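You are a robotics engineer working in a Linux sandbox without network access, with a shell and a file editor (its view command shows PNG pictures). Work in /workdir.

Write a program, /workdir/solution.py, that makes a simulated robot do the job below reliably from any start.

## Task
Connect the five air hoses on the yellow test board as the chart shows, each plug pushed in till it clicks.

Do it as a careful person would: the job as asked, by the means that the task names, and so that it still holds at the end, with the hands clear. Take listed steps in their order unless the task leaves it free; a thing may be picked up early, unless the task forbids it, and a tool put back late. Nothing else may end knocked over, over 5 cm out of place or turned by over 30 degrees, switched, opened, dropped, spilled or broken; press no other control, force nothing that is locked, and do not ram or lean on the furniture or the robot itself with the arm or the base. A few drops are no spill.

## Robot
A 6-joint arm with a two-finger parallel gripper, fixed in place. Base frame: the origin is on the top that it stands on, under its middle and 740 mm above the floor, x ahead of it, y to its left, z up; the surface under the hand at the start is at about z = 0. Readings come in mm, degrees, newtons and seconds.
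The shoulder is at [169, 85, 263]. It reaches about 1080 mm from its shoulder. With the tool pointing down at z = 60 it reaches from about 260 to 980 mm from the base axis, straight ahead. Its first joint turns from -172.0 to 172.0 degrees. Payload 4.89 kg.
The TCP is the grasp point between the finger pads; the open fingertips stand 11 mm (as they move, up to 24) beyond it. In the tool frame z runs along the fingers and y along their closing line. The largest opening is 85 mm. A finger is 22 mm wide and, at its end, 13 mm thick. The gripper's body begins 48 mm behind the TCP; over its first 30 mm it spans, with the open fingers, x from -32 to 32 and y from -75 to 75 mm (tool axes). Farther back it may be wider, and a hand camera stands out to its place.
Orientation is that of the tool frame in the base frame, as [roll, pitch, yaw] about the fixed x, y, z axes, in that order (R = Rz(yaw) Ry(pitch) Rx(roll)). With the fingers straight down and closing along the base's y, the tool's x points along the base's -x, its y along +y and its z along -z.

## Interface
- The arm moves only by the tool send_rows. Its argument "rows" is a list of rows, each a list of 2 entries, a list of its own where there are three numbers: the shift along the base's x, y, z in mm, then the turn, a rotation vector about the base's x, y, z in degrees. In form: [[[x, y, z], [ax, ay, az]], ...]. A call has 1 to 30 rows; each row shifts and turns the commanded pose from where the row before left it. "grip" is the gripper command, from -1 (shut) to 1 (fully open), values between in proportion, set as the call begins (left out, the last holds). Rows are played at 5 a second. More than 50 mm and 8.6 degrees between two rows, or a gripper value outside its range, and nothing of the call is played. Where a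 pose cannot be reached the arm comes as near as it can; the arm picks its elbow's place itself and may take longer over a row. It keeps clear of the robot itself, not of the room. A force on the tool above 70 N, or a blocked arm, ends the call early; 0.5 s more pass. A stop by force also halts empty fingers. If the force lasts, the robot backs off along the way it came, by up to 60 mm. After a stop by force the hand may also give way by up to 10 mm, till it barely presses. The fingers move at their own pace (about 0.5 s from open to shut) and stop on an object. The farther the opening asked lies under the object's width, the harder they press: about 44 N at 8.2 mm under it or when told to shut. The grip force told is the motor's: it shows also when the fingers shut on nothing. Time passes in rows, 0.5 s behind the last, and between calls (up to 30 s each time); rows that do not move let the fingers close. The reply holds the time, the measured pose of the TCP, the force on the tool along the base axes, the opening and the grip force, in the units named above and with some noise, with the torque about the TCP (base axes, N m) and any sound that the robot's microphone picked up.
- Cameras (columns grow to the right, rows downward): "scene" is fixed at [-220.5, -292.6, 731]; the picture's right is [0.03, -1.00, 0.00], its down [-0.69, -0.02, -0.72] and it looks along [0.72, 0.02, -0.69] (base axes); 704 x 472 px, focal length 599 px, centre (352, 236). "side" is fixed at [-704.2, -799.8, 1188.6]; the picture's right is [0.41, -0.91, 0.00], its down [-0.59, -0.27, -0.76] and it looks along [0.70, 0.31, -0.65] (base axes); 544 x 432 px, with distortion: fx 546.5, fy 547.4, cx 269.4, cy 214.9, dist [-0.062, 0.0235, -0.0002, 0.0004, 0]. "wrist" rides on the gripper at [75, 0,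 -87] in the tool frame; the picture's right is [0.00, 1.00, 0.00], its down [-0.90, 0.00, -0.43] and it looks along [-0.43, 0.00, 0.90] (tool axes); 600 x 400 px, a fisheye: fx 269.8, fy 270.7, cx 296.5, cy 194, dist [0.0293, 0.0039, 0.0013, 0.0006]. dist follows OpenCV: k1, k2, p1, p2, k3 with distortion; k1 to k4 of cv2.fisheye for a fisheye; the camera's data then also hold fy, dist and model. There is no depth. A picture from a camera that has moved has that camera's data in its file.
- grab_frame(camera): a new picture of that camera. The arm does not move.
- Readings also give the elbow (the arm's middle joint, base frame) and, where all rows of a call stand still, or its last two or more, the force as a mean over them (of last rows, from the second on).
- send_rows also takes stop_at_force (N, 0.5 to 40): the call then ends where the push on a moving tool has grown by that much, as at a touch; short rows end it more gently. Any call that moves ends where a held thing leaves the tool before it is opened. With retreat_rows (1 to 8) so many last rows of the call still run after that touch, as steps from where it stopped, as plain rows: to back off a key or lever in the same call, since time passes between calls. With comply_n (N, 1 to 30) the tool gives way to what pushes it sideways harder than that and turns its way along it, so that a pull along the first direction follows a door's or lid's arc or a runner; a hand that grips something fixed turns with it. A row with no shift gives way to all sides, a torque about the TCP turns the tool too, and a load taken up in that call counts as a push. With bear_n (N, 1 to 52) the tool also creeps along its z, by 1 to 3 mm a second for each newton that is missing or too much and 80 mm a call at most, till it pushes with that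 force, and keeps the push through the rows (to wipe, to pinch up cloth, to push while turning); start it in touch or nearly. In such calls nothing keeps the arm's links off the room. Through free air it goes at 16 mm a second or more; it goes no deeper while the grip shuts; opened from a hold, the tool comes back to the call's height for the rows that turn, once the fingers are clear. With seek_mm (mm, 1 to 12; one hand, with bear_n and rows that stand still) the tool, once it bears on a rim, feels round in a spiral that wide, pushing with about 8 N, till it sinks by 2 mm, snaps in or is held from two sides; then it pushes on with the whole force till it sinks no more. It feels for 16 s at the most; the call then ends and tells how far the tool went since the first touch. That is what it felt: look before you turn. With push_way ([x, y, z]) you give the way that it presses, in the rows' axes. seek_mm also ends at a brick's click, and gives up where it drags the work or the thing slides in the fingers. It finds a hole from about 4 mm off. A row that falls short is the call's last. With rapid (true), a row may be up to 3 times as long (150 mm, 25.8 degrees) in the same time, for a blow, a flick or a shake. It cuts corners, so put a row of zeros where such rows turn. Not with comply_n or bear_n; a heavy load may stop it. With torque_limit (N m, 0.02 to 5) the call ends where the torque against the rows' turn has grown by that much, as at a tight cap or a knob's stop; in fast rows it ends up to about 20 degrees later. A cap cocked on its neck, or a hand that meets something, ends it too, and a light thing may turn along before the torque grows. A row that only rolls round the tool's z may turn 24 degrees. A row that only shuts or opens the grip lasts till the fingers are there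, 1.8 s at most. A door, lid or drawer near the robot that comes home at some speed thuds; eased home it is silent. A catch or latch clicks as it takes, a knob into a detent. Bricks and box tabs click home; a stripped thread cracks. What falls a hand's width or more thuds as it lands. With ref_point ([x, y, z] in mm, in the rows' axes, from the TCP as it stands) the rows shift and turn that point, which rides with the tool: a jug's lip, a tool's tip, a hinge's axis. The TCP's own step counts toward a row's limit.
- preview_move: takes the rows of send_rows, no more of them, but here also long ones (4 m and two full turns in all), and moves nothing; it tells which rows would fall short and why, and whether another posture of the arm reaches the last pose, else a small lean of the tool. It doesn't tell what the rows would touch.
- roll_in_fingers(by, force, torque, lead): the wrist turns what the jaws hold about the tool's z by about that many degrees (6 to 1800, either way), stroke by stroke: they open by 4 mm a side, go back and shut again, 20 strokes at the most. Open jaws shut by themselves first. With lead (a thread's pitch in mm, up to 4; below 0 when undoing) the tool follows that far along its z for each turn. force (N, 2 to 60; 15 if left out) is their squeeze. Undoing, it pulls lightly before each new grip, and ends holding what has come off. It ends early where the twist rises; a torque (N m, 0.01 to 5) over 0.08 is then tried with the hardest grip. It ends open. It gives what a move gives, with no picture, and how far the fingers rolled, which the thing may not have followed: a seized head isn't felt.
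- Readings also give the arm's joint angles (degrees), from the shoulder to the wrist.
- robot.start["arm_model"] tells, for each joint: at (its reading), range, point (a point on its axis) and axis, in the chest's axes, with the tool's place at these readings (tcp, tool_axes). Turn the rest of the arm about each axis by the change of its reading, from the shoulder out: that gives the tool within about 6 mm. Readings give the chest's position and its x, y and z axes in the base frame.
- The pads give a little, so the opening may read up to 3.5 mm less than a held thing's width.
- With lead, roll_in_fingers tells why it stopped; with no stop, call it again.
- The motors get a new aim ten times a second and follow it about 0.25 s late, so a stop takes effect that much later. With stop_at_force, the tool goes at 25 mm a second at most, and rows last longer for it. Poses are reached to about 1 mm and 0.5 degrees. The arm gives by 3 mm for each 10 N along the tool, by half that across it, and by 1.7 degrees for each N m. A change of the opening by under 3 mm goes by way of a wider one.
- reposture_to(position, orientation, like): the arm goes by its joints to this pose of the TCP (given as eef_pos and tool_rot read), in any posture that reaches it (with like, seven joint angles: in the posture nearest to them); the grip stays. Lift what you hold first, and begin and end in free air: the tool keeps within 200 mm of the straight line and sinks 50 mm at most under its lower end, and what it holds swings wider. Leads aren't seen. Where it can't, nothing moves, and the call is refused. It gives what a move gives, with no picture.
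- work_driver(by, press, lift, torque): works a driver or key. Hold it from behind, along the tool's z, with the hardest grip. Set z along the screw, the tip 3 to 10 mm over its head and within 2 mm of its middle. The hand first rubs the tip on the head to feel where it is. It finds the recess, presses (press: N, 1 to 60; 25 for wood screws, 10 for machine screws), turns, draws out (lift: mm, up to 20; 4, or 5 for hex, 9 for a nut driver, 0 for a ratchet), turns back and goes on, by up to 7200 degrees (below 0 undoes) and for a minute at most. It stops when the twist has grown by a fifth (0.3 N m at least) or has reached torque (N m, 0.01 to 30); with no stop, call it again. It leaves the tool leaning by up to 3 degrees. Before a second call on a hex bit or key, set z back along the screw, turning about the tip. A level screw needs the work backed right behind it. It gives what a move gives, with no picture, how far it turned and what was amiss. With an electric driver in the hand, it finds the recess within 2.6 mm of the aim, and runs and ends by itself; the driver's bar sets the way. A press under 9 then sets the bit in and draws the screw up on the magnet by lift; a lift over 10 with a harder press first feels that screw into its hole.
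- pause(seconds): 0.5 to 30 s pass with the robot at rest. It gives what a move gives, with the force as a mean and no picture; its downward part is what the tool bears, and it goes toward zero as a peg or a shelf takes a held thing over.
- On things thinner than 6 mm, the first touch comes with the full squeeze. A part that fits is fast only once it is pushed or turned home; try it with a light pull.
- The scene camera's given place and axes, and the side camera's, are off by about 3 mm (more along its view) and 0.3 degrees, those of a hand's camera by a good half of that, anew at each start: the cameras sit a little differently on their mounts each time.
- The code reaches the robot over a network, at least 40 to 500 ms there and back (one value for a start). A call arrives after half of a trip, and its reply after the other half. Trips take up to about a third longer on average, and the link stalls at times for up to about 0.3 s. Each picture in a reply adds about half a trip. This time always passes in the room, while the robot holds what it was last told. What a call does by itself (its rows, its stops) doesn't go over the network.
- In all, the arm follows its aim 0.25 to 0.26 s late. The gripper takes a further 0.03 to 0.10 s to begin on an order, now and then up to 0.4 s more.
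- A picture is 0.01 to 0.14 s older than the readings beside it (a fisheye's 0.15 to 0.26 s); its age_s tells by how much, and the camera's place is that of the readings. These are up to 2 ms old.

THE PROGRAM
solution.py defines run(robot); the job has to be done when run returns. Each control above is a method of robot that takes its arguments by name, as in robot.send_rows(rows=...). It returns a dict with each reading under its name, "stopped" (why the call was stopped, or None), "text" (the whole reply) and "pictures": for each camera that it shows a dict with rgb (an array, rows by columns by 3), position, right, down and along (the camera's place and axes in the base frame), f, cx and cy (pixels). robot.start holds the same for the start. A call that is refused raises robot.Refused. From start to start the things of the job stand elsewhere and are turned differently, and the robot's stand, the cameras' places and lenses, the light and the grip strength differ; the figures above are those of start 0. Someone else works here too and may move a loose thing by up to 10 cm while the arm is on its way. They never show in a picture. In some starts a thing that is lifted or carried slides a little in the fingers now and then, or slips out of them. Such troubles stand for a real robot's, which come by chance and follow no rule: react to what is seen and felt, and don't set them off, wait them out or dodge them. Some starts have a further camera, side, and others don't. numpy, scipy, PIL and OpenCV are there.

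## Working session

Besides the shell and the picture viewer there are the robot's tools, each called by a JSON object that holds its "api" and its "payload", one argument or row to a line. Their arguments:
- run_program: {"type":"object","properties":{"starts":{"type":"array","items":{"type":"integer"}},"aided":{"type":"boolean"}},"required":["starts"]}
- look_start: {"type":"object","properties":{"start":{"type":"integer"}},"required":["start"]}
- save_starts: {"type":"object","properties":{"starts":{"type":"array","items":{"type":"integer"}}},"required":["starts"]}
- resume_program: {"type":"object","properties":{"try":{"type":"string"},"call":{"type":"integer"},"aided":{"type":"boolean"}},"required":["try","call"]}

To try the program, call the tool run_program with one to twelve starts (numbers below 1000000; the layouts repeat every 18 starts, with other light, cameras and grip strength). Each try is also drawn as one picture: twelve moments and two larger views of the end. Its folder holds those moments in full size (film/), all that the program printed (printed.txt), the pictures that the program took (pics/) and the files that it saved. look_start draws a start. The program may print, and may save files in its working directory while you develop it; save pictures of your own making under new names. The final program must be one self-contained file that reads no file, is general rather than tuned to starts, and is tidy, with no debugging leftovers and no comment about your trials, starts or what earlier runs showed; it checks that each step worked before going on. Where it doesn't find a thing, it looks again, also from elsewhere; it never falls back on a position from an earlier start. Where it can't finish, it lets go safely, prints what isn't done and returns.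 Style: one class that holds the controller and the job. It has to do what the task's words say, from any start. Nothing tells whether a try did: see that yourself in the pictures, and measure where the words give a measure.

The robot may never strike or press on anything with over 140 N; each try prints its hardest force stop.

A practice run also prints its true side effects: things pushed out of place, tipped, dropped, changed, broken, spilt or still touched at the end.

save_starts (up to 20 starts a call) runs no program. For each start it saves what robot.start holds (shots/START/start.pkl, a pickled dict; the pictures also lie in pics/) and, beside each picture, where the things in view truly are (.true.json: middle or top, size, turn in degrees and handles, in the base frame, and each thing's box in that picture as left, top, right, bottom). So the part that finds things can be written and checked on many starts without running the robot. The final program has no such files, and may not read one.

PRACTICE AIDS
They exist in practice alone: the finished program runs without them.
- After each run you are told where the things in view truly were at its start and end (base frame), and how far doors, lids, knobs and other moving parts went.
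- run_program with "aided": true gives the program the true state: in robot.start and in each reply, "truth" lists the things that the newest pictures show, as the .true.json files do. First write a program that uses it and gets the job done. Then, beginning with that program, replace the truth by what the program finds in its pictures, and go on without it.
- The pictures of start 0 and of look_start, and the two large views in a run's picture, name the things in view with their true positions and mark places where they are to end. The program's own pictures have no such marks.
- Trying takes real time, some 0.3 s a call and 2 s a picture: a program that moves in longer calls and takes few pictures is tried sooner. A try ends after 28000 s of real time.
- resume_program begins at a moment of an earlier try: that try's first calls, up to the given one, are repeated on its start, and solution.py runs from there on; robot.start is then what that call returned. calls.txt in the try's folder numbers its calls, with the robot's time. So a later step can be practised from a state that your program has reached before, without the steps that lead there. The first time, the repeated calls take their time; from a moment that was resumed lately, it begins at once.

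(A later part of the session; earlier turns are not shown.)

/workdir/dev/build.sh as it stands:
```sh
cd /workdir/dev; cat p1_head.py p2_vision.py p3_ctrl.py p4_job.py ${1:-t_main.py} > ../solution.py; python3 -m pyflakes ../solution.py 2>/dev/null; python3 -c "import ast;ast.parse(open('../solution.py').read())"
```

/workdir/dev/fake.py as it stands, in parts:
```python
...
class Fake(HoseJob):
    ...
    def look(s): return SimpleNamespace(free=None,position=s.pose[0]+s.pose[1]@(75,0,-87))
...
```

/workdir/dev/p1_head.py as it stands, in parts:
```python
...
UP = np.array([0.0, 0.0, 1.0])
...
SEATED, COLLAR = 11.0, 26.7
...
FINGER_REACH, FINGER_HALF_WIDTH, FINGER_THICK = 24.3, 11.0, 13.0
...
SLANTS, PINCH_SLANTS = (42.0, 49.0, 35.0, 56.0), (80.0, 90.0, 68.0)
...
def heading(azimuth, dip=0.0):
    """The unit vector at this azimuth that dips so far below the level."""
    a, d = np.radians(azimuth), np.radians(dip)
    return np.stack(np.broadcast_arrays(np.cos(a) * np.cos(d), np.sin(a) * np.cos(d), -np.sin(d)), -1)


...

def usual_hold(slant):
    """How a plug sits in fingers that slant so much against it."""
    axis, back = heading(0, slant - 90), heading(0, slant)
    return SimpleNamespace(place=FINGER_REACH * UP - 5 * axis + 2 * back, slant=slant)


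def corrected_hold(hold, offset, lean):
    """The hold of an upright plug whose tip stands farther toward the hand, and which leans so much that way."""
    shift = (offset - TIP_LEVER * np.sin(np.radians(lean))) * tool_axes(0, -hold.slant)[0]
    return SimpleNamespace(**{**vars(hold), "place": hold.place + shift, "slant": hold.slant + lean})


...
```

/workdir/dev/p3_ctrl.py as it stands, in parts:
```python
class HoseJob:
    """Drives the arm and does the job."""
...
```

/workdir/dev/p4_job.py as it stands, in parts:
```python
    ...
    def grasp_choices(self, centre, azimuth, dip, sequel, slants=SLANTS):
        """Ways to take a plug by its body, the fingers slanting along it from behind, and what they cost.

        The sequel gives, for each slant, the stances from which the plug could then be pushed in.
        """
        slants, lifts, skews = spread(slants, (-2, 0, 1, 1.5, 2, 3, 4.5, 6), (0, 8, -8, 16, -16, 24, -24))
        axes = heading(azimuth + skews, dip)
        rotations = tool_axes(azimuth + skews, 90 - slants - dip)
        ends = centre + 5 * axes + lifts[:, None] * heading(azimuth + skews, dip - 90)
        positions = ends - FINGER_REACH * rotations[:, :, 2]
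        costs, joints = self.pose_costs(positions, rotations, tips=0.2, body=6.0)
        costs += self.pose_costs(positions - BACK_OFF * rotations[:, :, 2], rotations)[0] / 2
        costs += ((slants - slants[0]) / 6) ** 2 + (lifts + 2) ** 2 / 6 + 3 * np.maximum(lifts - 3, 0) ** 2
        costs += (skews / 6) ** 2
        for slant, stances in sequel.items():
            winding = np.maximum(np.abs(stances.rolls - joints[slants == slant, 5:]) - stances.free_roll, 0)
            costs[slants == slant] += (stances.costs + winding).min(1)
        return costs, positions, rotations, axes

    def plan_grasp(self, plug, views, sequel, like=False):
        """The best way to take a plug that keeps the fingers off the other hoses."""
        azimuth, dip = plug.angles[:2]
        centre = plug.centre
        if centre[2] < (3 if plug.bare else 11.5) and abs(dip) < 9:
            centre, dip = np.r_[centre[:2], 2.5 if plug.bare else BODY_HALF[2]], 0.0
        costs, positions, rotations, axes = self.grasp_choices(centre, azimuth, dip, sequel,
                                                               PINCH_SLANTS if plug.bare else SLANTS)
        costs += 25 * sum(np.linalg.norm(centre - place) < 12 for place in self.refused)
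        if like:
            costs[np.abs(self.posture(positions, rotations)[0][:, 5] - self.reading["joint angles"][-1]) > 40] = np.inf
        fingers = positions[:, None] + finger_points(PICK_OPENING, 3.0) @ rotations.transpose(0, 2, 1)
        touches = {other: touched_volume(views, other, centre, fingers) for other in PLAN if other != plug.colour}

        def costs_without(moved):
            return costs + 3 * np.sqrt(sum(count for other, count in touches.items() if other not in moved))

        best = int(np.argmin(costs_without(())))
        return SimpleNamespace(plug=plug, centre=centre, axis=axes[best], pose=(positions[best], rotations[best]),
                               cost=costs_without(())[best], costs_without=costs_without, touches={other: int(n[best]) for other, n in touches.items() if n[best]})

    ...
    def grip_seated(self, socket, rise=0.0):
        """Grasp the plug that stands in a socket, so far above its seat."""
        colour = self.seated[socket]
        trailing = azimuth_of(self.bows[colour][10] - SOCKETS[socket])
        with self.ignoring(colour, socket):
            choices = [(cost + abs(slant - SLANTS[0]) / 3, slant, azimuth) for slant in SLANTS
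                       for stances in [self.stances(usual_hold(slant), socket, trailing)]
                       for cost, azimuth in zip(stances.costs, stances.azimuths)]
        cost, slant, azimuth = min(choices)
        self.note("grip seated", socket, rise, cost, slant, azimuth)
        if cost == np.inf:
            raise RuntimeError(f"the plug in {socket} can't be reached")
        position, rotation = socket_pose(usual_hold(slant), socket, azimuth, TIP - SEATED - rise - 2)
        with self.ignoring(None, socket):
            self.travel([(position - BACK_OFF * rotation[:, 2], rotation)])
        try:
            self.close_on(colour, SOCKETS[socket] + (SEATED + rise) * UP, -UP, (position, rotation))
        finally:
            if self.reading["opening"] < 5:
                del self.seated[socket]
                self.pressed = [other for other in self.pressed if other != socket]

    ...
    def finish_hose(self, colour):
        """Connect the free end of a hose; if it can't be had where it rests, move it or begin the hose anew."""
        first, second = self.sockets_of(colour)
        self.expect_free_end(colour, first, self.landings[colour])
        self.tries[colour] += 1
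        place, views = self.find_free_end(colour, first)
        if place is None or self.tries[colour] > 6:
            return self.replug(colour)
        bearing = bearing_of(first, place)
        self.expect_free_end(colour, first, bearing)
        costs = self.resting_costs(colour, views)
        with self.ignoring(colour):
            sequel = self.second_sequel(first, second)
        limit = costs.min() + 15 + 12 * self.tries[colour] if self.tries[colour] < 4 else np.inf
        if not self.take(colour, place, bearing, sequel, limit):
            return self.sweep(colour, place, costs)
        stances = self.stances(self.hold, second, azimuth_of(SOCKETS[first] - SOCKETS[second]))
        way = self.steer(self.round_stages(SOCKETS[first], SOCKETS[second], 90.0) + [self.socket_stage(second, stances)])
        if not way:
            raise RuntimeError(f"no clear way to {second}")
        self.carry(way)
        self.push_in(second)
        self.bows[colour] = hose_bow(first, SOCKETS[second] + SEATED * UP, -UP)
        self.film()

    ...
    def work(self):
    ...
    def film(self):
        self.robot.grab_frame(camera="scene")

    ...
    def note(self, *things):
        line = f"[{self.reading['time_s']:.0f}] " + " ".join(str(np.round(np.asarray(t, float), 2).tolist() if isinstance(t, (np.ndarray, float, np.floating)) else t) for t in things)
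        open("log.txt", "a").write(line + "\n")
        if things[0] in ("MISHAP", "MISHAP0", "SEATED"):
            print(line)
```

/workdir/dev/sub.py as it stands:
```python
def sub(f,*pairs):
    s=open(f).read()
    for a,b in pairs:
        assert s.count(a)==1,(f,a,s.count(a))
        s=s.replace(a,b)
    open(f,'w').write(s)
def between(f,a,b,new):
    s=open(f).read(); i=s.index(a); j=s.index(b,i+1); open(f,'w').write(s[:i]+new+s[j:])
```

```bash
cd /workdir/dev; for f in p1_head p2_vision p3_ctrl p4_job; do cp $f.py old_${f}_g.py; done; cat > e4.py <<'E'
from sub import *
between('p1_head.py','def usual_hold','def corrected_hold','''def finger_lead(slant, lift):
    """How far past a plug's middle slanting fingers may end, so that they won't meet the rim of its socket."""
    return np.minimum(7.5 - (2.7 - lift) * np.tan(np.radians(np.minimum(slant, max(SLANTS)))), 5)


def usual_hold(slant):
    """How a plug sits in fingers that slant so much against it."""
    axis, back = heading(0, slant - 90), heading(0, slant)
    return SimpleNamespace(place=FINGER_REACH * UP - finger_lead(slant, -2) * axis + 2 * back, slant=slant)


''')
sub('p4_job.py',('ends = centre + 5 * axes + lifts[:, None] * heading(azimuth + skews, dip - 90)',
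 'ends = centre + finger_lead(slants, lifts)[:, None] * axes + lifts[:, None] * heading(azimuth + skews, dip - 90)'),
 ('costs += 25 * sum(np.linalg.norm(centre - place) < 12','costs += 55 * sum(np.linalg.norm(centre - place) < 12'),
 ('if self.tries[colour] < 4 else np.inf','if self.tries[colour] < 5 else np.inf'),
 ('self.tries[colour] > 6:','self.tries[colour] > 7:'),
 ('TIP - SEATED - rise - 2)','TIP - SEATED - rise - 1)'))
E
python3 e4.py; cat > t_exp.py <<'E'


class Exp(HoseJob):
    forced = 0

    def plan_grasp(self, plug, views, sequel, like=False):
        g = HoseJob.plan_grasp(self, plug, views, sequel, like)
        if self.forced < 1 and self.lines:
            c = max(self.lines, key=lambda c: self.lines[c][:, 1].max())
            if plug.colour == c and not plug.bare and c in self.lines and getattr(self, "choosing", False):
                f = g.costs_without
                g.cost, g.costs_without = np.inf, lambda m: f(m) + np.inf
        return g

    def find_loose_hoses(self):
        r = HoseJob.find_loose_hoses(self)
        self.choosing = True
        return r

    def choose_move(self, grasps, crossings):
        self.choosing = False
        bare = [g for g in grasps if g.plug.bare and g.cost < np.inf]
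        if self.forced < 1 and bare:
            self.forced += 1
            g = min(bare, key=lambda g: g.cost)
            self.note("MISHAP0", "forced pinch", g.plug.colour, g.centre, np.array(g.plug.angles), g.cost, [round(b.cost) for b in bare])
            return g, True
        return HoseJob.choose_move(self, grasps, crossings)

    def close_on(self, *a, **k):
        try:
            HoseJob.close_on(self, *a, **k)
        finally:
            if k.get("bare"):
                self.look(); self.film()


def run(robot):
    Exp(robot).work()
E
sh build.sh t_exp.py; python3 - <<'E'
import sys; sys.path.insert(0,'/workdir/dev')
from viz import *
for s in SLANTS: print(s,usual_hold(s).place,finger_lead(s,np.array([-2,0,1.5])))
E
```

```text
42.0 [-0.7   0.   20.53] [3.27 5.   5.  ]
49.0 [-0.27  0.   21.42] [2.09 4.39 5.  ]
35.0 [-0.78  0.   19.71] [4.21 5.   5.  ]
56.0 [ 0.68  0.   22.34] [0.53 3.5  5.  ]
```

{"api": "run_program", "payload": {
  "starts": [50,51,38,40,45,18,19,28],
  "aided": true
}}

```text
start 50: the program crashed; ended at 2182 s after 832 calls; force stops 3, the hardest at 70 N; side effects: yellow hose a is still touched; picture: runs/025_start50/film.png
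truly, at the start (base frame, mm): green air hose middle [64.0, 340.0, 34.0]; green hose plug middle [102.0, 160.0, 7.0], turned 89.0 degrees; green hose plug middle [-33.0, 495.0, 50.0], turned -166.0 degrees; orange air hose middle [210.0, 549.0, 4.0]; orange hose plug middle [245.0, 361.0, 7.0], turned -84.0 degrees; orange hose plug middle [176.0, 737.0, 7.0], turned -77.0 degrees; yellow air hose middle [126.0, 430.0, 18.0]; yellow hose plug middle [-44.0, 363.0, 40.0], turned -84.0 degrees; yellow hose plug middle [263.0, 555.0, 8.0], turned 138.0 degrees; red air hose middle [162.0, 417.0, 11.0]; red hose plug middle [230.0, 239.0, 7.0], turned 111.0 degrees; red hose plug middle [94.0, 596.0, 7.0], turned 110.0 degrees; blue air hose middle [205.0, 353.0, 5.0]; blue hose plug middle [184.0, 163.0, 7.0], turned -86.0 degrees; blue hose plug middle [227.0, 543.0, 7.0], turned 82.0 degrees
truly, at the end (base frame, mm): green air hose middle [132.0, 713.0, 4.0]; green hose plug middle [167.0, 900.0, 8.0], turned -102.0 degrees; green hose plug middle [123.0, 524.0, 8.0], turned -85.0 degrees; orange air hose middle [211.0, 549.0, 4.0]; orange hose plug middle [244.0, 361.0, 7.0], turned -85.0 degrees; orange hose plug middle [177.0, 737.0, 7.0], turned -77.0 degrees; yellow air hose middle [32.0, 406.0, 145.0]; yellow hose plug middle [-50.0, 334.0, 71.0], turned 84.0 degrees; yellow hose plug middle [29.0, 481.0, 62.0], turned -132.0 degrees; red air hose middle [2.0, 588.0, 162.0]; red hose plug middle [29.0, 520.0, 62.0], turned 71.0 degrees; red hose plug middle [-29.0, 651.0, 68.0], turned 43.0 degrees; blue air hose middle [205.0, 355.0, 5.0]; blue hose plug middle [186.0, 165.0, 7.0], turned -102.0 degrees; blue hose plug middle [222.0, 545.0, 8.0], turned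 86.0 degrees; air plan chart middle [-246.0, 396.0, 133.0], turned 97.0 degrees
ick into VACUUM
[1645] MISHAP RuntimeError('the plug did not click into VACUUM')
[1714] MISHAP0 rock VACUUM 14 11.26 [] None
[1718] MISHAP0 rock VACUUM 14 18.51 [] None
[1719] MISHAP0 no click VACUUM
[1739] MISHAP0 rock VACUUM 14 11.36 [] None
[1743] MISHAP0 rock VACUUM 14 12.22 [] None
[1746] MISHAP0 no click VACUUM
[1774] MISHAP0 rock VACUUM 14 10.12 [] None
[1778] MISHAP0 rock VACUUM 14 13.31 [] None
[1780] MISHAP0 no click VACUUM
Setback: the yellow plug has turned in the fingers
[1811] MISHAP RuntimeError('the yellow plug has turned in the fingers')
[1838] MISHAP0 not seen yellow
[1885] MISHAP0 rock VACUUM 14 12.09 [] None
[1889] MISHAP0 rock VACUUM 14 15.13 [] None
[1891] MISHAP0 no click VACUUM
[1924] MISHAP0 rock VACUUM 14 12.99 [] None
[1928] MISHAP0 rock VACUUM 14 15.82 [] None
[1929] MISHAP0 no click VACUUM
[1959] MISHAP0 rock VACUUM 14 11.86 [] None
[1963] MISHAP0 rock VACUUM 14 12.33 [] None
[1965] MISHAP0 no click VACUUM
Setback: the yellow plug has turned in the fingers
[1996] MISHAP RuntimeError('the yellow plug has turned in the fingers')
[2022] MISHAP0 not seen yellow
[2071] MISHAP0 rock VACUUM 14 6.7 [] None
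[2074] MISHAP0 rock VACUUM 14 7.07 [] None
[2076] MISHAP0 no click VACUUM
[2103] MISHAP0 rock VACUUM 14 11.69 [] None
[2107] MISHAP0 rock VACUUM 14 15.29 [] None
[2109] MISHAP0 no click VACUUM
[2130] MISHAP0 rock VACUUM 14 9.85 [] None
[2134] MISHAP0 rock VACUUM 12 10.31 [] None
[2136] MISHAP0 no click VACUUM
Traceback (most recent call last):
  File "solution.py", line 1857, in run
    Exp(robot).work()
    ~~~~~~~~~~~~~~~^^
  File "solution.py", line 1769, in work
    done = self.attempt(self.step)
  File "solution.py", line 1754, in attempt
    return action()
  File "solution.py", line 1746, in step
    self.finish_hose(min(ends, key=lambda colour: ends[colour] != 1))
    ~~~~~~~~~~~~~~~~^^^^^^^^^^^^^^^^^^^^^^^^^^^^^^^^^^^^^^^^^^^^^^^^^
  File "solution.py", line 1667, in finish_hose
    self.push_in(second)
    ~~~~~~~~~~~~^^^^^^^^
  File "solution.py", line 1446, in push_in
    self.note("seek", self.reading["stopped"][17:50], self.depth_in(socket), (self.held_plug()[0] - SOCKETS[socket])[:2], self.heard.split())
                      ~~~~~~~~~~~~~~~~~~~~~~~^^^^^^^
TypeError: 'NoneType' object is not subscriptable

start 51: the program ran to its end; ended at 913 s after 359 calls; force stops 0; side effects: none; picture: runs/025_start51/film.png
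truly, at the start (base frame, mm): green air hose middle [147.0, 353.0, 12.0]; green hose plug middle [147.0, 162.0, 7.0], turned 87.0 degrees; green hose plug middle [135.0, 543.0, 8.0], turned 96.0 degrees; orange air hose middle [210.0, 561.0, 4.0]; orange hose plug middle [202.0, 370.0, 7.0], turned -99.0 degrees; orange hose plug middle [212.0, 752.0, 7.0], turned -93.0 degrees; yellow air hose middle [128.0, 363.0, 4.0]; yellow hose plug middle [180.0, 179.0, 7.0], turned -73.0 degrees; yellow hose plug middle [85.0, 549.0, 7.0], turned -84.0 degrees; red air hose middle [67.0, 395.0, 34.0]; red hose plug middle [-88.0, 296.0, 35.0], turned 14.0 degrees; red hose plug middle [191.0, 531.0, 7.0], turned 13.0 degrees; blue air hose middle [253.0, 427.0, 4.0]; blue hose plug middle [262.0, 236.0, 7.0], turned -74.0 degrees; blue hose plug middle [244.0, 617.0, 7.0], turned -109.0 degrees
truly, at the end (base frame, mm): green air hose middle [-11.0, 302.0, 151.0]; green hose plug middle [29.0, 400.0, 61.0], turned 158.0 degrees; green hose plug middle [-30.0, 195.0, 67.0], turned -67.0 degrees; orange air hose middle [0.0, 350.0, 154.0]; orange hose plug middle [29.0, 440.0, 62.0], turned 162.0 degrees; orange hose plug middle [-30.0, 245.0, 67.0], turned -90.0 degrees; yellow air hose middle [1.0, 407.0, 154.0]; yellow hose plug middle [29.0, 480.0, 62.0], turned 63.0 degrees; yellow hose plug middle [-39.0, 330.0, 57.0], turned -3.0 degrees; red air hose middle [3.0, 586.0, 161.0]; red hose plug middle [29.0, 520.0, 61.0], turned -2.0 degrees; red hose plug middle [-30.0, 650.0, 67.0], turned 130.0 degrees; blue air hose middle [-4.0, 655.0, 154.0]; blue hose plug middle [29.0, 560.0, 61.0], turned 169.0 degrees; blue hose plug middle [-29.0, 755.0, 68.0], turned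 29.0 degrees; air plan chart middle [-210.0, 414.0, 133.0], turned 99.0 degrees
[34] MISHAP0 forced pinch red [-138.69, 3.53, 19.88] [122.87, 4.46] 4.4 [11, 27, 28, 37, 4]
[389] MISHAP0 rock LIFT DOWN 14 10.52 ['snap'] None
[784] MISHAP0 free end not at once 2
[881] MISHAP0 press again valve 4 1.52
[913] SEATED 10 True setbacks 0

start 38: the program ran to its end; ended at 1113 s after 383 calls; force stops 0; side effects: none; picture: runs/025_start38/film.png
truly, at the start (base frame, mm): green air hose middle [-15.0, 377.0, 38.0]; green hose plug middle [156.0, 406.0, 14.0], turned 36.0 degrees; green hose plug middle [-158.0, 267.0, 10.0], turned 3.0 degrees; orange air hose middle [162.0, 506.0, 5.0]; orange hose plug middle [183.0, 316.0, 7.0], turned -88.0 degrees; orange hose plug middle [127.0, 693.0, 8.0], turned 73.0 degrees; yellow air hose middle [136.0, 375.0, 6.0]; yellow hose plug middle [86.0, 191.0, 7.0], turned -88.0 degrees; yellow hose plug middle [208.0, 552.0, 8.0], turned 63.0 degrees; red air hose middle [129.0, 450.0, 8.0]; red hose plug middle [234.0, 295.0, 8.0], turned 133.0 degrees; red hose plug middle [84.0, 630.0, 7.0], turned -92.0 degrees; blue air hose middle [109.0, 569.0, 7.0]; blue hose plug middle [82.0, 382.0, 14.0], turned -180.0 degrees; blue hose plug middle [173.0, 748.0, 7.0], turned -113.0 degrees
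truly, at the end (base frame, mm): green air hose middle [-30.0, 282.0, 121.0]; green hose plug middle [29.0, 399.0, 62.0], turned -114.0 degrees; green hose plug middle [-30.0, 195.0, 67.0], turned -63.0 degrees; orange air hose middle [6.0, 349.0, 154.0]; orange hose plug middle [29.0, 440.0, 61.0], turned 166.0 degrees; orange hose plug middle [-29.0, 245.0, 68.0], turned -98.0 degrees; yellow air hose middle [3.0, 414.0, 152.0]; yellow hose plug middle [29.0, 480.0, 61.0], turned 156.0 degrees; yellow hose plug middle [-39.0, 330.0, 57.0], turned -90.0 degrees; red air hose middle [1.0, 585.0, 162.0]; red hose plug middle [29.0, 520.0, 62.0], turned 69.0 degrees; red hose plug middle [-30.0, 650.0, 67.0], turned 40.0 degrees; blue air hose middle [-4.0, 654.0, 154.0]; blue hose plug middle [-29.0, 755.0, 67.0], turned -155.0 degrees; blue hose plug middle [29.0, 560.0, 61.0], turned -15.0 degrees; air plan chart middle [-222.0, 431.0, 133.0], turned 74.0 degrees
[41] MISHAP0 forced pinch green [-65.29, -85.15, 26.4] [-104.94, 18.01] 0.67 [1, 15, 6, 10]
[202] MISHAP0 rock valve 4 14 11.7 ['snap'] None
Setback: the fingers did not get the yellow plug
[322] MISHAP RuntimeError('the fingers did not get the yellow plug')
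[662] MISHAP0 rock valve 1 14 11.11 ['snap'] None
[822] MISHAP0 rock valve 2 14 12.05 ['snap'] None
[907] MISHAP0 rock SWING B 5 10.63 ['snap'] None
[1113] SEATED 10 True setbacks 1

start 40: the program ran to its end; ended at 926 s after 332 calls; force stops 0; side effects: none; picture: runs/025_start40/film.png
truly, at the start (base frame, mm): green air hose middle [693.0, -5.0, 8.0]; green hose plug middle [507.0, 41.0, 7.0], turned 72.0 degrees; green hose plug middle [879.0, -46.0, 7.0], turned -101.0 degrees; orange air hose middle [840.0, -86.0, 4.0]; orange hose plug middle [655.0, -135.0, 7.0], turned -173.0 degrees; orange hose plug middle [1026.0, -44.0, 7.0], turned -174.0 degrees; yellow air hose middle [682.0, 15.0, 5.0]; yellow hose plug middle [493.0, -6.0, 7.0], turned 128.0 degrees; yellow hose plug middle [872.0, 18.0, 18.0], turned -131.0 degrees; red air hose middle [895.0, 135.0, 34.0]; red hose plug middle [998.0, 259.0, 12.0], turned -171.0 degrees; red hose plug middle [899.0, -34.0, 7.0], turned -72.0 degrees; blue air hose middle [694.0, -83.0, 6.0]; blue hose plug middle [506.0, -59.0, 7.0], turned -168.0 degrees; blue hose plug middle [873.0, -144.0, 8.0], turned -29.0 degrees; air plan chart middle [812.0, 381.0, 133.0], turned -5.0 degrees
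truly, at the end (base frame, mm): green air hose middle [546.0, 158.0, 146.0]; green hose plug middle [445.0, 180.0, 67.0], turned 157.0 degrees; green hose plug middle [650.0, 121.0, 61.0], turned 128.0 degrees; orange air hose middle [595.0, 156.0, 153.0]; orange hose plug middle [495.0, 180.0, 67.0], turned -13.0 degrees; orange hose plug middle [690.0, 121.0, 61.0], turned -106.0 degrees; yellow air hose middle [655.0, 152.0, 153.0]; yellow hose plug middle [730.0, 121.0, 61.0], turned -35.0 degrees; yellow hose plug middle [580.0, 190.0, 57.0], turned -103.0 degrees; red air hose middle [833.0, 154.0, 161.0]; red hose plug middle [900.0, 180.0, 67.0], turned 15.0 degrees; red hose plug middle [770.0, 121.0, 61.0], turned -120.0 degrees; blue air hose middle [915.0, 166.0, 147.0]; blue hose plug middle [811.0, 121.0, 61.0], turned 122.0 degrees; blue hose plug middle [1005.0, 179.0, 67.0], turned -103.0 degrees; air plan chart middle [812.0, 381.0, 133.0], turned -5.0 degrees
[38] MISHAP0 forced pinch red [138.06, -65.08, 14.02] [-61.17, 16.5] 0.0 [6, 25, 0, 1]
[90] MISHAP0 heard ['thud']
[926] SEATED 10 True setbacks 0

start 45: the program ran to its end; ended at 1173 s after 435 calls; force stops 0; side effects: none; picture: runs/025_start45/film.png
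truly, at the start (base frame, mm): green air hose middle [466.0, -221.0, 6.0]; green hose plug middle [284.0, -162.0, 16.0], turned 157.0 degrees; green hose plug middle [652.0, -260.0, 7.0], turned 171.0 degrees; orange air hose middle [382.0, -349.0, 7.0]; orange hose plug middle [196.0, -305.0, 7.0], turned -16.0 degrees; orange hose plug middle [570.0, -377.0, 7.0], turned -131.0 degrees; yellow air hose middle [421.0, -318.0, 4.0]; yellow hose plug middle [239.0, -373.0, 7.0], turned -159.0 degrees; yellow hose plug middle [609.0, -289.0, 7.0], turned -160.0 degrees; red air hose middle [583.0, -393.0, -31.0]; red hose plug middle [557.0, -483.0, -177.0], turned -133.0 degrees; red hose plug middle [633.0, -237.0, 11.0], turned -38.0 degrees; blue air hose middle [395.0, -191.0, 4.0]; blue hose plug middle [204.0, -188.0, 7.0], turned -169.0 degrees; blue hose plug middle [586.0, -196.0, 7.0], turned 166.0 degrees; air plan chart middle [535.0, 145.0, 133.0], turned 8.0 degrees
truly, at the end (base frame, mm): green air hose middle [284.0, -69.0, 124.0]; green hose plug middle [195.0, -70.0, 67.0], turned 45.0 degrees; green hose plug middle [399.0, -129.0, 62.0], turned -46.0 degrees; orange air hose middle [350.0, -95.0, 154.0]; orange hose plug middle [440.0, -129.0, 61.0], turned 74.0 degrees; orange hose plug middle [245.0, -70.0, 67.0], turned -161.0 degrees; yellow air hose middle [407.0, -82.0, 153.0]; yellow hose plug middle [480.0, -129.0, 61.0], turned 38.0 degrees; yellow hose plug middle [330.0, -60.0, 57.0], turned -139.0 degrees; red air hose middle [582.0, -104.0, 161.0]; red hose plug middle [650.0, -70.0, 67.0], turned -163.0 degrees; red hose plug middle [520.0, -128.0, 61.0], turned -57.0 degrees; blue air hose middle [656.0, -99.0, 154.0];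 blue hose plug middle [560.0, -129.0, 62.0], turned 69.0 degrees; blue hose plug middle [755.0, -70.0, 67.0], turned -58.0 degrees; air plan chart middle [535.0, 145.0, 133.0], turned 8.0 degrees
[35] MISHAP0 forced pinch green [119.81, -122.9, 2.5] [-3.27, -0.0] 1.38 [8, 9, 49, 1, 3, 5, 5, 48, 64, 52, 26]
[98] MISHAP0 heard ['thud']
[108] MISHAP0 missing ['red']
[280] MISHAP0 rock valve 4 13 12.0 ['snap'] None
Setback: the yellow plug sits badly in the fingers
[494] MISHAP RuntimeError('the yellow plug sits badly in the fingers')
[676] MISHAP0 sweep green 322.75 339.0 -13.5 1.0 48.0 260.0 0.0
[717] MISHAP0 sweep green 329.35 315.0 -1.61 1.0 34.0 340.0 -20.0
[1139] MISHAP0 press again valve 4 1.37
[1172] SEATED 10 True setbacks 1

start 18: the program ran to its end; ended at 1128 s after 394 calls; force stops 0; side effects: none; picture: runs/025_start18/film.png
truly, at the start (base frame, mm): green air hose middle [437.0, -216.0, 5.0]; green hose plug middle [255.0, -161.0, 16.0], turned 158.0 degrees; green hose plug middle [625.0, -246.0, 7.0], turned 173.0 degrees; orange air hose middle [540.0, -345.0, 4.0]; orange hose plug middle [349.0, -357.0, 7.0], turned 179.0 degrees; orange hose plug middle [730.0, -332.0, 7.0], turned -179.0 degrees; yellow air hose middle [383.0, -312.0, 4.0]; yellow hose plug middle [192.0, -320.0, 7.0], turned 177.0 degrees; yellow hose plug middle [574.0, -309.0, 7.0], turned 176.0 degrees; red air hose middle [507.0, -226.0, 7.0]; red hose plug middle [331.0, -295.0, 7.0], turned 30.0 degrees; red hose plug middle [694.0, -194.0, 7.0], turned -178.0 degrees; blue air hose middle [467.0, -329.0, 4.0]; blue hose plug middle [276.0, -327.0, 7.0], turned -176.0 degrees; blue hose plug middle [658.0, -326.0, 7.0], turned 171.0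 degrees; air plan chart middle [544.0, 121.0, 133.0], turned -11.0 degrees
truly, at the end (base frame, mm): green air hose middle [300.0, -96.0, 146.0]; green hose plug middle [195.0, -70.0, 67.0], turned 129.0 degrees; green hose plug middle [400.0, -129.0, 61.0], turned 136.0 degrees; orange air hose middle [346.0, -94.0, 154.0]; orange hose plug middle [245.0, -70.0, 67.0], turned -16.0 degrees; orange hose plug middle [440.0, -129.0, 61.0], turned -112.0 degrees; yellow air hose middle [406.0, -99.0, 155.0]; yellow hose plug middle [480.0, -129.0, 62.0], turned -60.0 degrees; yellow hose plug middle [330.0, -61.0, 57.0], turned 170.0 degrees; red air hose middle [582.0, -100.0, 161.0]; red hose plug middle [520.0, -128.0, 61.0], turned -148.0 degrees; red hose plug middle [650.0, -71.0, 68.0], turned -71.0 degrees; blue air hose middle [656.0, -97.0, 154.0]; blue hose plug middle [561.0, -129.0, 61.0], turned 119.0 degrees; blue hose plug middle [755.0, -71.0, 67.0], turned -148.0 degrees; air plan chart middle [544.0, 121.0, 133.0], turned -11.0 degrees
[35] MISHAP0 forced pinch green [-179.13, -51.2, 7.65] [163.72, -9.04] 2.04 [8, 23, 34, 42, 2, 17, 29, 11]
Setback: the fingers did not get the yellow plug
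[150] MISHAP RuntimeError('the fingers did not get the yellow plug')
[337] MISHAP0 rock valve 3 11 12.5 ['snap'] None
[1015] MISHAP0 free end not at once 0
[1100] MISHAP0 rock LIFT DOWN 14 12.85 ['snap'] None
[1128] SEATED 10 True setbacks 1

start 19: the program ran to its end; ended at 1069 s after 386 calls; force stops 0; side effects: none; picture: runs/025_start19/film.png
truly, at the start (base frame, mm): green air hose middle [436.0, -244.0, 4.0]; green hose plug middle [245.0, -237.0, 7.0], turned -179.0 degrees; green hose plug middle [627.0, -252.0, 7.0], turned 175.0 degrees; orange air hose middle [557.0, -361.0, 4.0]; orange hose plug middle [366.0, -364.0, 7.0], turned 175.0 degrees; orange hose plug middle [748.0, -355.0, 7.0], turned -178.0 degrees; yellow air hose middle [471.0, -287.0, 4.0]; yellow hose plug middle [280.0, -289.0, 7.0], turned 174.0 degrees; yellow hose plug middle [662.0, -285.0, 7.0], turned 176.0 degrees; red air hose middle [505.0, -222.0, 4.0]; red hose plug middle [317.0, -187.0, 7.0], turned 170.0 degrees; red hose plug middle [695.0, -232.0, 7.0], turned 176.0 degrees; blue air hose middle [424.0, -328.0, 4.0]; blue hose plug middle [237.0, -360.0, 7.0], turned -149.0 degrees; blue hose plug middle [615.0, -324.0, 7.0], turned 152.0 degrees; air plan chart middle [431.0, 107.0, 133.0], turned 10.0 degrees
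truly, at the end (base frame, mm): green air hose middle [303.0, -93.0, 151.0]; green hose plug middle [400.0, -129.0, 61.0], turned 53.0 degrees; green hose plug middle [195.0, -70.0, 67.0], turned -133.0 degrees; orange air hose middle [348.0, -101.0, 154.0]; orange hose plug middle [440.0, -129.0, 61.0], turned 75.0 degrees; orange hose plug middle [245.0, -70.0, 67.0], turned 162.0 degrees; yellow air hose middle [399.0, -95.0, 154.0]; yellow hose plug middle [480.0, -129.0, 61.0], turned -151.0 degrees; yellow hose plug middle [330.0, -61.0, 57.0], turned -101.0 degrees; red air hose middle [583.0, -100.0, 162.0]; red hose plug middle [650.0, -71.0, 68.0], turned 110.0 degrees; red hose plug middle [520.0, -129.0, 61.0], turned 8.0 degrees; blue air hose middle [656.0, -95.0, 153.0]; blue hose plug middle [755.0, -71.0, 67.0], turned 30.0 degrees; blue hose plug middle [560.0, -129.0, 61.0], turned -60.0 degrees; air plan chart middle [448.0, 148.0, 133.0], turned 13.0 degrees
Setback: too few of the board's sockets could be seen
[30] MISHAP RuntimeError("too few of the board's sockets could be seen")
[69] MISHAP0 forced pinch red [168.76, -103.31, 2.5] [0.98, -4.66] 0.67 [1, 51, 34, 20, 23, 30, 28, 21]
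Setback: the fingers did not get the red plug
[109] MISHAP RuntimeError('the fingers did not get the red plug')
Setback: the green plug sits badly in the fingers
[421] MISHAP RuntimeError('the green plug sits badly in the fingers')
[958] MISHAP0 free end not at once 0
[1040] MISHAP0 rock LIFT DOWN 14 12.46 ['snap'] None
[1069] SEATED 10 True setbacks 3

start 28: the program ran to its end; ended at 958 s after 365 calls; force stops 0; side effects: none; picture: runs/025_start28/film.png
truly, at the start (base frame, mm): green air hose middle [705.0, 12.0, 4.0]; green hose plug middle [514.0, 7.0, 7.0], turned -174.0 degrees; green hose plug middle [896.0, 14.0, 7.0], turned 177.0 degrees; orange air hose middle [858.0, -94.0, 4.0]; orange hose plug middle [672.0, -55.0, 7.0], turned 154.0 degrees; orange hose plug middle [1047.0, -99.0, 7.0], turned -168.0 degrees; yellow air hose middle [761.0, -24.0, 4.0]; yellow hose plug middle [570.0, -19.0, 7.0], turned -173.0 degrees; yellow hose plug middle [952.0, -30.0, 7.0], turned 177.0 degrees; red air hose middle [862.0, -8.0, 6.0]; red hose plug middle [672.0, -32.0, 8.0], turned 10.0 degrees; red hose plug middle [1052.0, 7.0, 7.0], turned 175.0 degrees; blue air hose middle [756.0, -150.0, 4.0]; blue hose plug middle [565.0, -164.0, 7.0], turned -165.0 degrees; blue hose plug middle [946.0, -138.0, 7.0], turned 173.0 degrees
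truly, at the end (base frame, mm): green air hose middle [605.0, 104.0, 147.0]; green hose plug middle [700.0, 71.0, 61.0], turned 28.0 degrees; green hose plug middle [495.0, 130.0, 67.0], turned -95.0 degrees; orange air hose middle [639.0, 99.0, 154.0]; orange hose plug middle [545.0, 130.0, 67.0], turned 70.0 degrees; orange hose plug middle [740.0, 71.0, 61.0], turned -88.0 degrees; yellow air hose middle [726.0, 84.0, 133.0]; yellow hose plug middle [630.0, 139.0, 58.0], turned 75.0 degrees; yellow hose plug middle [780.0, 72.0, 62.0], turned 173.0 degrees; red air hose middle [885.0, 101.0, 161.0]; red hose plug middle [820.0, 71.0, 61.0], turned 69.0 degrees; red hose plug middle [950.0, 130.0, 67.0], turned -179.0 degrees; blue air hose middle [963.0, 114.0, 150.0]; blue hose plug middle [861.0, 71.0, 61.0], turned 113.0 degrees; blue hose plug middle [1055.0, 129.0, 67.0], turned -74.0 degrees; air plan chart middle [900.0, 286.0, 133.0], turned 3.0 degrees
[33] MISHAP0 forced pinch red [-61.46, -96.27, 5.87] [-170.38, -0.02] 9.2 [40, 33, 25, 32, 9, 26, 45, 57, 39, 40, 22, 39]
[190] MISHAP0 rock valve 4 14 11.69 ['snap'] None
Setback: a move ended early (the arm fell short)
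[197] MISHAP RuntimeError('a move ended early (the arm fell short)')
Setback: the orange hose can't be swept to a better spot
[851] MISHAP RuntimeError("the orange hose can't be swept to a better spot")
[912] MISHAP0 rock valve 2 14 10.81 [] None
[916] MISHAP0 rock valve 2 14 14.39 [] None
[918] MISHAP0 no click valve 2
[958] SEATED 10 True setbacks 2
```

```bash
cd /workdir/dev; grep -v " steer \| lane \| moves " ../runs/025_start50/log.txt | awk '{t=substr($1,2,length($1)-2)+0} t<=760' | cut -c1-175
```

```text
[25] MISHAP RuntimeError("too few of the board's sockets could be seen")
[48] calibration 22 0.3 [31.38, 485.76, 0.24] 89.79 [-2.01, -3.23, -2.67, 0.41, 0.09, -0.36]
[62] grasps yellow[76, -231, 7]=6 green[-319, -70, 7]=inf green[16, 62, 54]=infy orange[-116, -213, 7]=2 orange[257, -145, 7]=2 red[116, -63, 7]=64 red[-239, -199, 7]=2 blue[-
[62] MISHAP0 forced pinch green [-57.47, -3.28, 49.96] [37.05, -5.61] 3.82 [61, 49, 11, 9, 4, 18, 4, 16]
[62] CHOSE green aside bare
[93] hold 5.2 22.1 [-5.66, -0.0, 25.52] 79.61
[128] grasps yellow[75, -232, 7]=6 green[-13, -118, 17]=6 green[364, -128, 7]=4 orange[-116, -214, 7]=2 orange[257, -145, 7]=31g red[-240, -199, 7]=2 red[116, -63, 7]=64 blue[
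[128] CHOSE red aside 
[156]  plug [-244.2, -205.2, 7.8] [200.0, 0.0, 4.0] [0.13, 0.14, 0.11] 0.46 1.0 true off [-2.3, -5.0, -1.0, 2.6, -2.9]
[156] grasp 2.04 {}
[163] hold 14.0 21.7 [-4.43, -0.0, 21.43] 42.1
[194] grasps yellow[77, -232, 7]=6 green[48, -92, 7]=27 green[420, -136, 7]=9 orange[-116, -213, 7]=2 orange[256, -145, 7]=2 red[57, -150, 7]=21o red[-319, -92, 7]=2 blue[63, 
[194] CHOSE red aside 
[224]  plug [-325.1, -98.6, 6.7] [174.0, 2.0, -6.0] [0.15, 0.15, 0.13] 0.64 1.0 true off [-1.7, -4.8, 0.1, 3.6, -0.9]
[224] grasp 2.04 {}
[230] touch [-2.09, -0.44, -0.83]
[233] hold 14.1 21.8 [-2.59, 0.0, 23.75] 41.8
[266] grasps yellow[78, -233, 7]=6 green[48, -92, 7]=27 green[421, -136, 7]=9 orange[-116, -213, 7]=2 orange[258, -149, 7]=2 red[-218, -130, 5]=3 red[161, -148, 7]=29o blue[63
[266] CHOSE red  
[297]  plug [-224.5, -136.3, 9.6] [177.0, 13.0, 2.0] [0.15, 0.14, 0.14] 0.48 1.0 true off [-1.3, -4.8, -0.6, 3.4, 0.9]
[297] grasp 0.0 {}
[302] touch [-0.03, -0.05, -3.2]
[305] hold 14.1 22.2 [-0.7, 0.0, 24.09] 41.95
[305] landing 8.6 valve 4 305.0 12.0
[329]  plug [39.1, 0.6, 94.2] [160.0, 90.0, 0.0] [14.1] -2.03 0.85 true off [-2.1, -0.4, -1.1, -0.0, -0.0]
[336] feel 1 True -6.9
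[336] lean -11.3 1.0 30.64
[341] push True 2.32 [0.2, 0.37] [0.1, 0.5, -0.3] []
[349] seek  it sank and bears again, or is h 6.83 [-0.88, -0.5] []
[353] MISHAP0 rock valve 4 14 12.78 ['snap'] None
[356] press True 15.13 [0.3, 0.1, -2.0] ['snap']
[365] landed [-5.55, -43.54, 18.0] 310.01 292.81
[377]  plug [227.7, -224.2, 13.3] [298.0, 34.0, 9.0] [0.15, 0.15, 0.18] 0.58 1.0 true off [-1.7, -6.6, -0.1, 1.9, 0.0]
[377] grasp 0.47 {}
[384] hold 14.1 21.9 [0.3, -0.0, 20.65] 41.95
[392]  plug [170.4, 58.6, 97.9] [-50.0, 90.0, 0.0] [14.1] -1.3 0.81 true off [-1.3, -0.0, -0.6, 0.4, 4.2]
[403] feel 1 True 7.65
[403] lean 12.52 1.0 54.47
[412] feel 1 True 0.39
[412] lean 0.65 1.0 55.12
[416] push True 1.43 [0.65, 0.12] [0.3, 0.1, 0.1] []
[421] seek  it sank and bears again, or is h 7.85 [-1.13, -2.38] []
[425] MISHAP0 rock LIFT UP 14 10.95 [] None
[429] MISHAP0 rock LIFT UP 14 13.49 ['snap'] None
[431] press True 14.54 [-2.1, 4.7, -0.3] ['snap']
[446] grasps yellow[78, -232, 7]=6 green[48, -92, 7]=27 green[420, -136, 7]=9 orange[-116, -213, 7]=2 orange[257, -149, 7]=2 blue[63, -197, 7]=50yo blue[-317, -153, 7]=2
[446] CHOSE yellow  
[470]  plug [76.9, -228.3, 7.7] [321.0, 5.0, -6.0] [0.14, 0.2, 0.14] 0.72 1.0 true off [-3.6, -6.2, -0.0, -1.2, -1.6]
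[470] grasp 6.09 {}
[477] hold 14.3 22.0 [-4.67, 0.0, 22.73] 49.2
[477] landing 19.65 valve 3 305.0 14.0
[503]  plug [-0.1, -0.1, 93.5] [160.0, 90.0, 0.0] [14.3] 5.23 0.87 true off [4.3, -0.2, 0.8, 1.8, -3.9]
[510] feel 1 True -6.75
[510] lean -11.05 1.0 38.15
[515] push True 3.03 [0.38, 0.52] [-1.2, 0.7, 1.0] []
[520] seek  it sank and bears again, or is h 12.92 [-1.82, 1.43] ['snap']
[522] press True 12.95 [0.4, -0.4, 0.6] ['snap']
[532] landed [-5.47, 22.36, 18.0] 322.09 246.56
[543]  plug [193.8, -150.2, 16.9] [278.0, 54.0, -44.0] [0.14, 0.18, 0.2] 0.59 1.0 true off [-1.5, -5.5, 2.9, 1.4, 0.7]
[543] grasp 6.12 {}
[550] closed 20.5 [-0.86, 0.04, -1.11]
[550] MISHAP RuntimeError('the fingers did not get the yellow plug')
[557] landed [-8.02, 14.09, 18.0] 323.51 250.09
[566]  plug [200.3, -147.2, 16.9] [287.0, 50.0, -35.0] [0.14, 0.13] 0.51 1.0 true off [-0.5, -6.7, 2.1, 1.1, 1.7]
[566] dear 70.85 42.84 {'orange': 14}
[566] MISHAP0 sweep yellow 323.51 309.0 -13.5 1.0 48.0 20.0 0.0
[591] landed [-70.93, -48.66, 18.0] 290.63 272.05
[606] MISHAP0 not seen yellow
[616]  plug [98.0, -257.8, 11.2] [271.0, 32.0, -4.0] [0.2, 0.15, 0.34] 0.68 1.0 true off [0.6, -5.9, 1.4, 2.8, 2.3]
[626]  plug [98.3, -261.2, 11.0] [271.0, 33.0, -7.0] [0.18, 0.17, 0.14] 0.67 1.0 true off [-2.4, -6.1, -0.2, 2.3, 3.7]
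[626] grasp 1.96 {}
[632] hold 14.5 21.8 [-0.05, 0.0, 21.01] 42.25
[643]  plug [-149.8, 67.0, 89.3] [-90.0, 90.0, 0.0] [14.1] -1.06 0.92 true off [-2.0, -0.2, 0.1, -3.0, 3.0]
[653] feel 1 True 3.69
[653] lean 6.04 1.0 48.3
[657] push True 1.11 [0.35, 0.39] [0.4, 0.7, 0.5] []
[664] seek  it sank and bears again, or is h 9.28 [3.07, 4.4] []
[668] MISHAP0 rock VACUUM 14 10.33 [] None
[672] MISHAP0 rock VACUUM 14 11.93 [] None
[674] press True 15.11 [3.5, 1.7, 4.1] []
[674] MISHAP0 no click VACUUM
[678]  plug [-150.1, 68.9, 88.5] [-90.0, 90.0, 0.0] [14.1] -6.35 0.78 true off [-6.8, 0.1, -2.0, -3.0, -18.1]
[685] feel 1 True -4.08
[685] lean -11.68 1.0 36.62
[689] push True 0.18 [-0.27, -0.77] [1.0, -0.1, 0.2] []
[696] seek  it sank and bears again, or is h 7.33 [3.9, 2.63] []
[700] MISHAP0 rock VACUUM 14 7.68 [] None
[704] MISHAP0 rock VACUUM 14 8.84 [] None
[706] press True 10.42 [-1.2, 3.7, 0.7] []
[706] MISHAP0 no click VACUUM
[709]  plug [-149.6, 68.5, 88.5] [-90.0, 90.0, 0.0] [14.1] -2.22 0.93 true off [-1.8, -0.4, -1.3, -3.1, -11.8]
[718] feel 1 True -2.5
[718] lean 5.91 1.0 42.53
[721] push True 0.49 [0.27, 0.04] [0.0, -0.9, 1.2] []
[727] seek  the force on the tool passed its 8.49 [4.79, 0.29] []
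[731] MISHAP0 rock VACUUM 14 11.35 [] None
[735] MISHAP0 rock VACUUM 14 12.84 [] None
[737] press True 12.8 [0.7, 0.6, 0.8] []
[737] MISHAP0 no click VACUUM
[740]  plug [-150.3, 68.3, 89.7] [-90.0, 90.0, 0.0] [14.1] -0.04 0.88 true off [-2.6, 0.3, 2.4, -0.4, -35.8]
[755] feel 1 False 14.96
[755] lean 13.01 1.0 55.53
```

View /workdir/runs/025_start50/film.png

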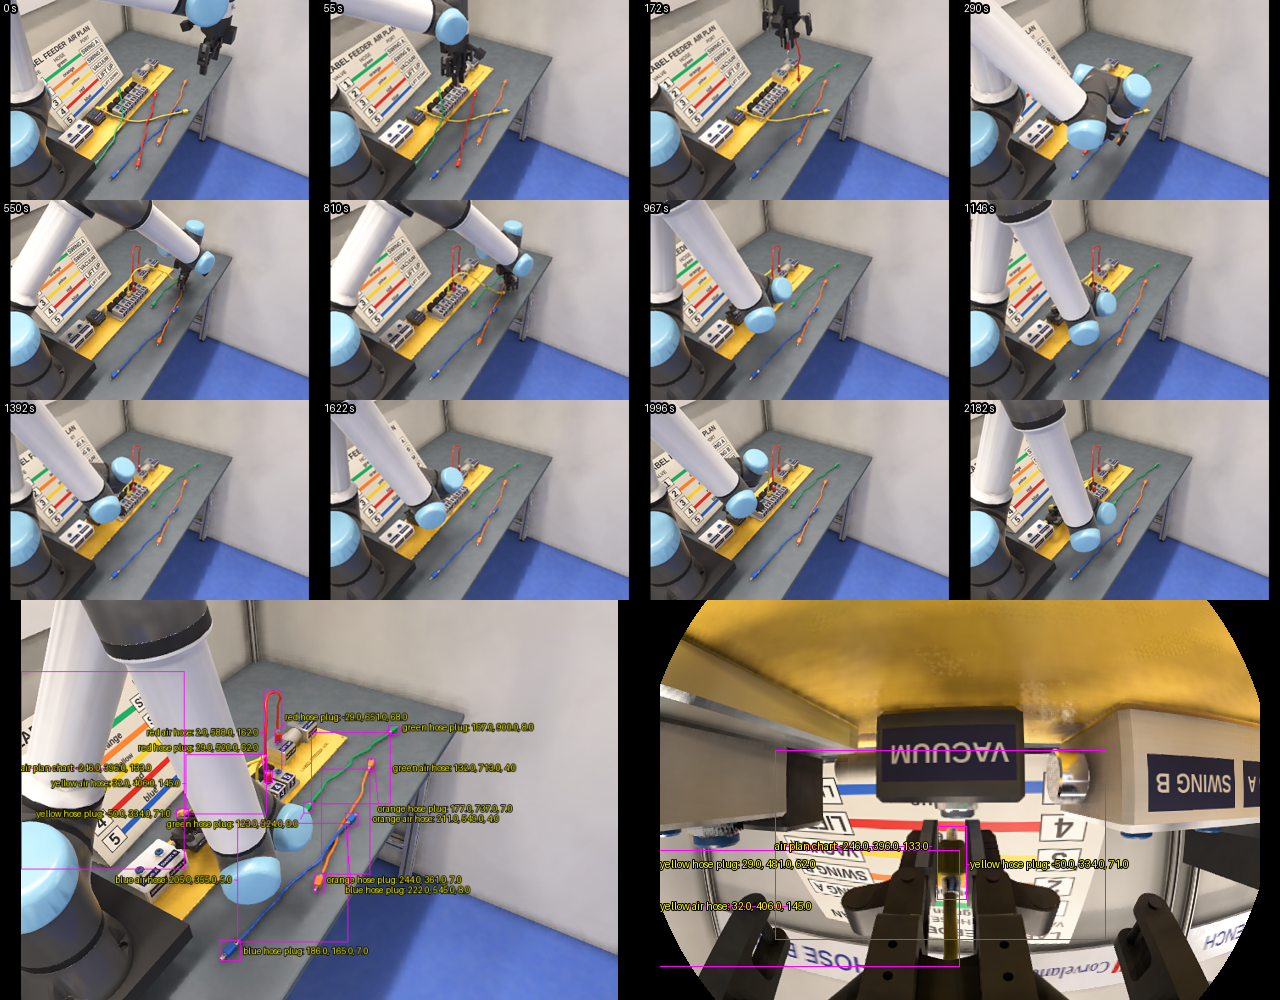

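```bash
cd /workdir/dev; grep -h "calibration" ../runs/02[145]*/log.txt | cut -c1-140; ls ../runs/025_start50/pics | grep png | head -30; head -30 ../runs/025_start50/calls.txt | cut -c1-120; cat ../runs/025_start50/pics/00*_wrist.json | head -c 900
```

```text
[20] calibration 29 0.07 [729.62, 70.63, 0.16] -0.05 [3.81, 0.5, -2.93, 0.19, 0.02, 0.12]
[22] calibration 30 0.13 [28.83, 480.8, -0.43] 90.01 [0.13, -0.43, -2.95, 0.02, 0.14, 0.21]
[25] calibration 30 0.1 [28.44, 480.36, -0.16] 90.0 [-1.42, 0.13, -2.09, 0.14, -0.06, -0.05]
[26] calibration 30 0.08 [28.63, 480.65, -0.19] 90.0 [1.48, 0.3, 0.57, 0.1, 0.02, -0.09]
[22] calibration 31 0.08 [779.89, 70.62, 0.19] -0.05 [0.16, -0.71, -2.48, -0.17, -0.14, 0.06]
[22] calibration 30 0.11 [28.72, 479.97, 0.35] 89.93 [0.05, 0.09, -0.89, 0.22, -0.09, -0.0]
[24] calibration 29 0.08 [28.96, 480.84, 0.14] 89.96 [1.4, -0.69, 1.89, 0.19, -0.09, 0.15]
[20] calibration 29 0.09 [479.13, -128.23, -0.07] -0.02 [1.81, -0.69, 0.67, 0.01, 0.02, -0.01]
[22] calibration 29 0.11 [29.1, 479.34, 0.16] 90.01 [2.22, 0.59, -1.68, -0.04, -0.01, 0.25]
[26] calibration 28 0.08 [730.15, 120.06, -0.07] -0.02 [-1.87, 1.32, -2.07, 0.1, 0.14, -0.04]
[21] calibration 29 0.08 [29.32, 479.91, -0.42] 90.03 [1.59, 1.47, 0.36, 0.15, -0.0, 0.08]
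[20] calibration 30 0.08 [480.0, -128.59, -0.29] -0.01 [0.93, 0.32, -2.02, 0.01, 0.17, -0.0]
[21] calibration 31 0.08 [28.9, 480.75, 0.13] 89.93 [2.73, -0.35, -0.46, 0.06, 0.02, -0.24]
[24] calibration 29 0.09 [28.69, 480.28, -0.11] 89.98 [0.71, -0.57, -0.72, 0.22, 0.01, 0.14]
[20] calibration 30 0.06 [779.87, 70.86, 0.0] -0.04 [-1.3, 0.42, 2.29, 0.12, -0.01, -0.13]
[28] calibration 29 0.07 [28.98, 479.35, -0.41] 89.96 [1.28, 1.68, 0.39, 0.03, -0.02, -0.3]
[21] calibration 28 0.1 [480.15, -128.93, -0.21] -0.02 [-0.47, -0.51, -1.14, 0.13, 0.01, -0.07]
[55] calibration 29 0.08 [479.89, -128.65, -0.02] 0.01 [0.63, 0.17, -5.58, 0.14, -0.07, -0.0]
[20] calibration 30 0.1 [780.46, 71.12, 0.01] -0.04 [-0.63, 0.12, 0.91, 0.1, -0.14, 0.0]
[26] calibration 30 0.09 [28.66, 480.3, -0.5] 89.98 [0.61, 0.02, -0.19, 0.12, -0.11, -0.17]
[23] calibration 31 0.07 [730.03, 121.55, 0.3] -0.03 [0.9, -0.08, -0.71, 0.12, -0.11, -0.08]
[21] calibration 30 0.08 [480.76, -128.73, -0.3] -0.0 [1.61, 1.25, 0.11, 0.27, 0.03, 0.0]
[48] calibration 22 0.3 [31.38, 485.76, 0.24] 89.79 [-2.01, -3.23, -2.67, 0.41, 0.09, -0.36]
[22] calibration 28 0.09 [29.32, 479.04, -0.05] 89.91 [0.54, -0.61, 5.45, 0.15, -0.02, -0.09]
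000_scene.png
000_side.png
000_wrist.png
003_wrist.png
006_wrist.png
008_wrist.png
011_wrist.png
013_wrist.png
017_wrist.png
018_scene.png
024_wrist.png
026_wrist.png
029_wrist.png
031_wrist.png
034_wrist.png
036_wrist.png
039_wrist.png
041_wrist.png
043_wrist.png
046_wrist.png
054_wrist.png
055_scene.png
062_scene.png
067_wrist.png
069_wrist.png
071_wrist.png
074_wrist.png
077_wrist.png
079_wrist.png
081_wrist.png
1 1.5 s send_rows
2 4.7 s send_rows
3 4.9 s grab_frame
4 7.8 s send_rows
5 8.0 s grab_frame
6 10.5 s send_rows
7 10.6 s grab_frame
8 13.1 s send_rows
9 13.3 s grab_frame
10 15.9 s send_rows
11 16.2 s grab_frame
12 23.1 s send_rows
13 24.6 s send_rows
14 24.8 s grab_frame
15 25.2 s grab_frame
16 26.4 s send_rows
17 27.6 s send_rows
18 30.1 s send_rows
19 32.3 s send_rows
20 32.5 s grab_frame
21 35.5 s send_rows
22 35.6 s grab_frame
23 38.1 s send_rows
24 38.3 s grab_frame
25 40.8 s send_rows
26 41.0 s grab_frame
27 44.2 s send_rows
28 44.4 s grab_frame
29 48.1 s send_rows
30 48.2 s grab_frame
{"position": [288.1, 451.3, 428.5], "right": [-0.001, 1.0, 0.0016], "down": [0.9031, 0.0001, 0.4294], "along": [0.4294, 0.0018, -0.9031], "f": 269.8, "cx": 296.5, "cy": 194.0, "fy": 270.7, "dist": [0.0293, 0.0039, 0.0013, 0.0006], "model": "fisheye", "age_s": 0.204}{"position": [9.7, 479.8, 442.6], "right": [-0.0011, 1.0, 0.0006], "down": [0.9801, 0.0009, 0.1985], "along": [0.1986, 0.0008, -0.9801], "f": 269.8, "cx": 296.5, "cy": 194.0, "fy": 270.7, "dist": [0.0293, 0.0039, 0.0013, 0.0006], "model": "fisheye", "age_s": 0.192}{"position": [-126.0, 564.4, 251.4], "right": [-0.1157, 0.9819, 0.1497], "down": [0.9247, 0.0515, 0.3773], "along": [0.3628, 0.1822, -0.9139], "f": 269.8, "cx": 296.5, "cy": 194.0, "fy": 270.7, "dist": [0.0293, 0.0039, 0.0013, 0.0006], "model": "fisheye",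 "age_s": 0.199}{"position": [-227.0, 397.0, 181.5], "right": [-0.126, 0.9921, 0.0019], "down": [0.5829, 0.0725, 0
```

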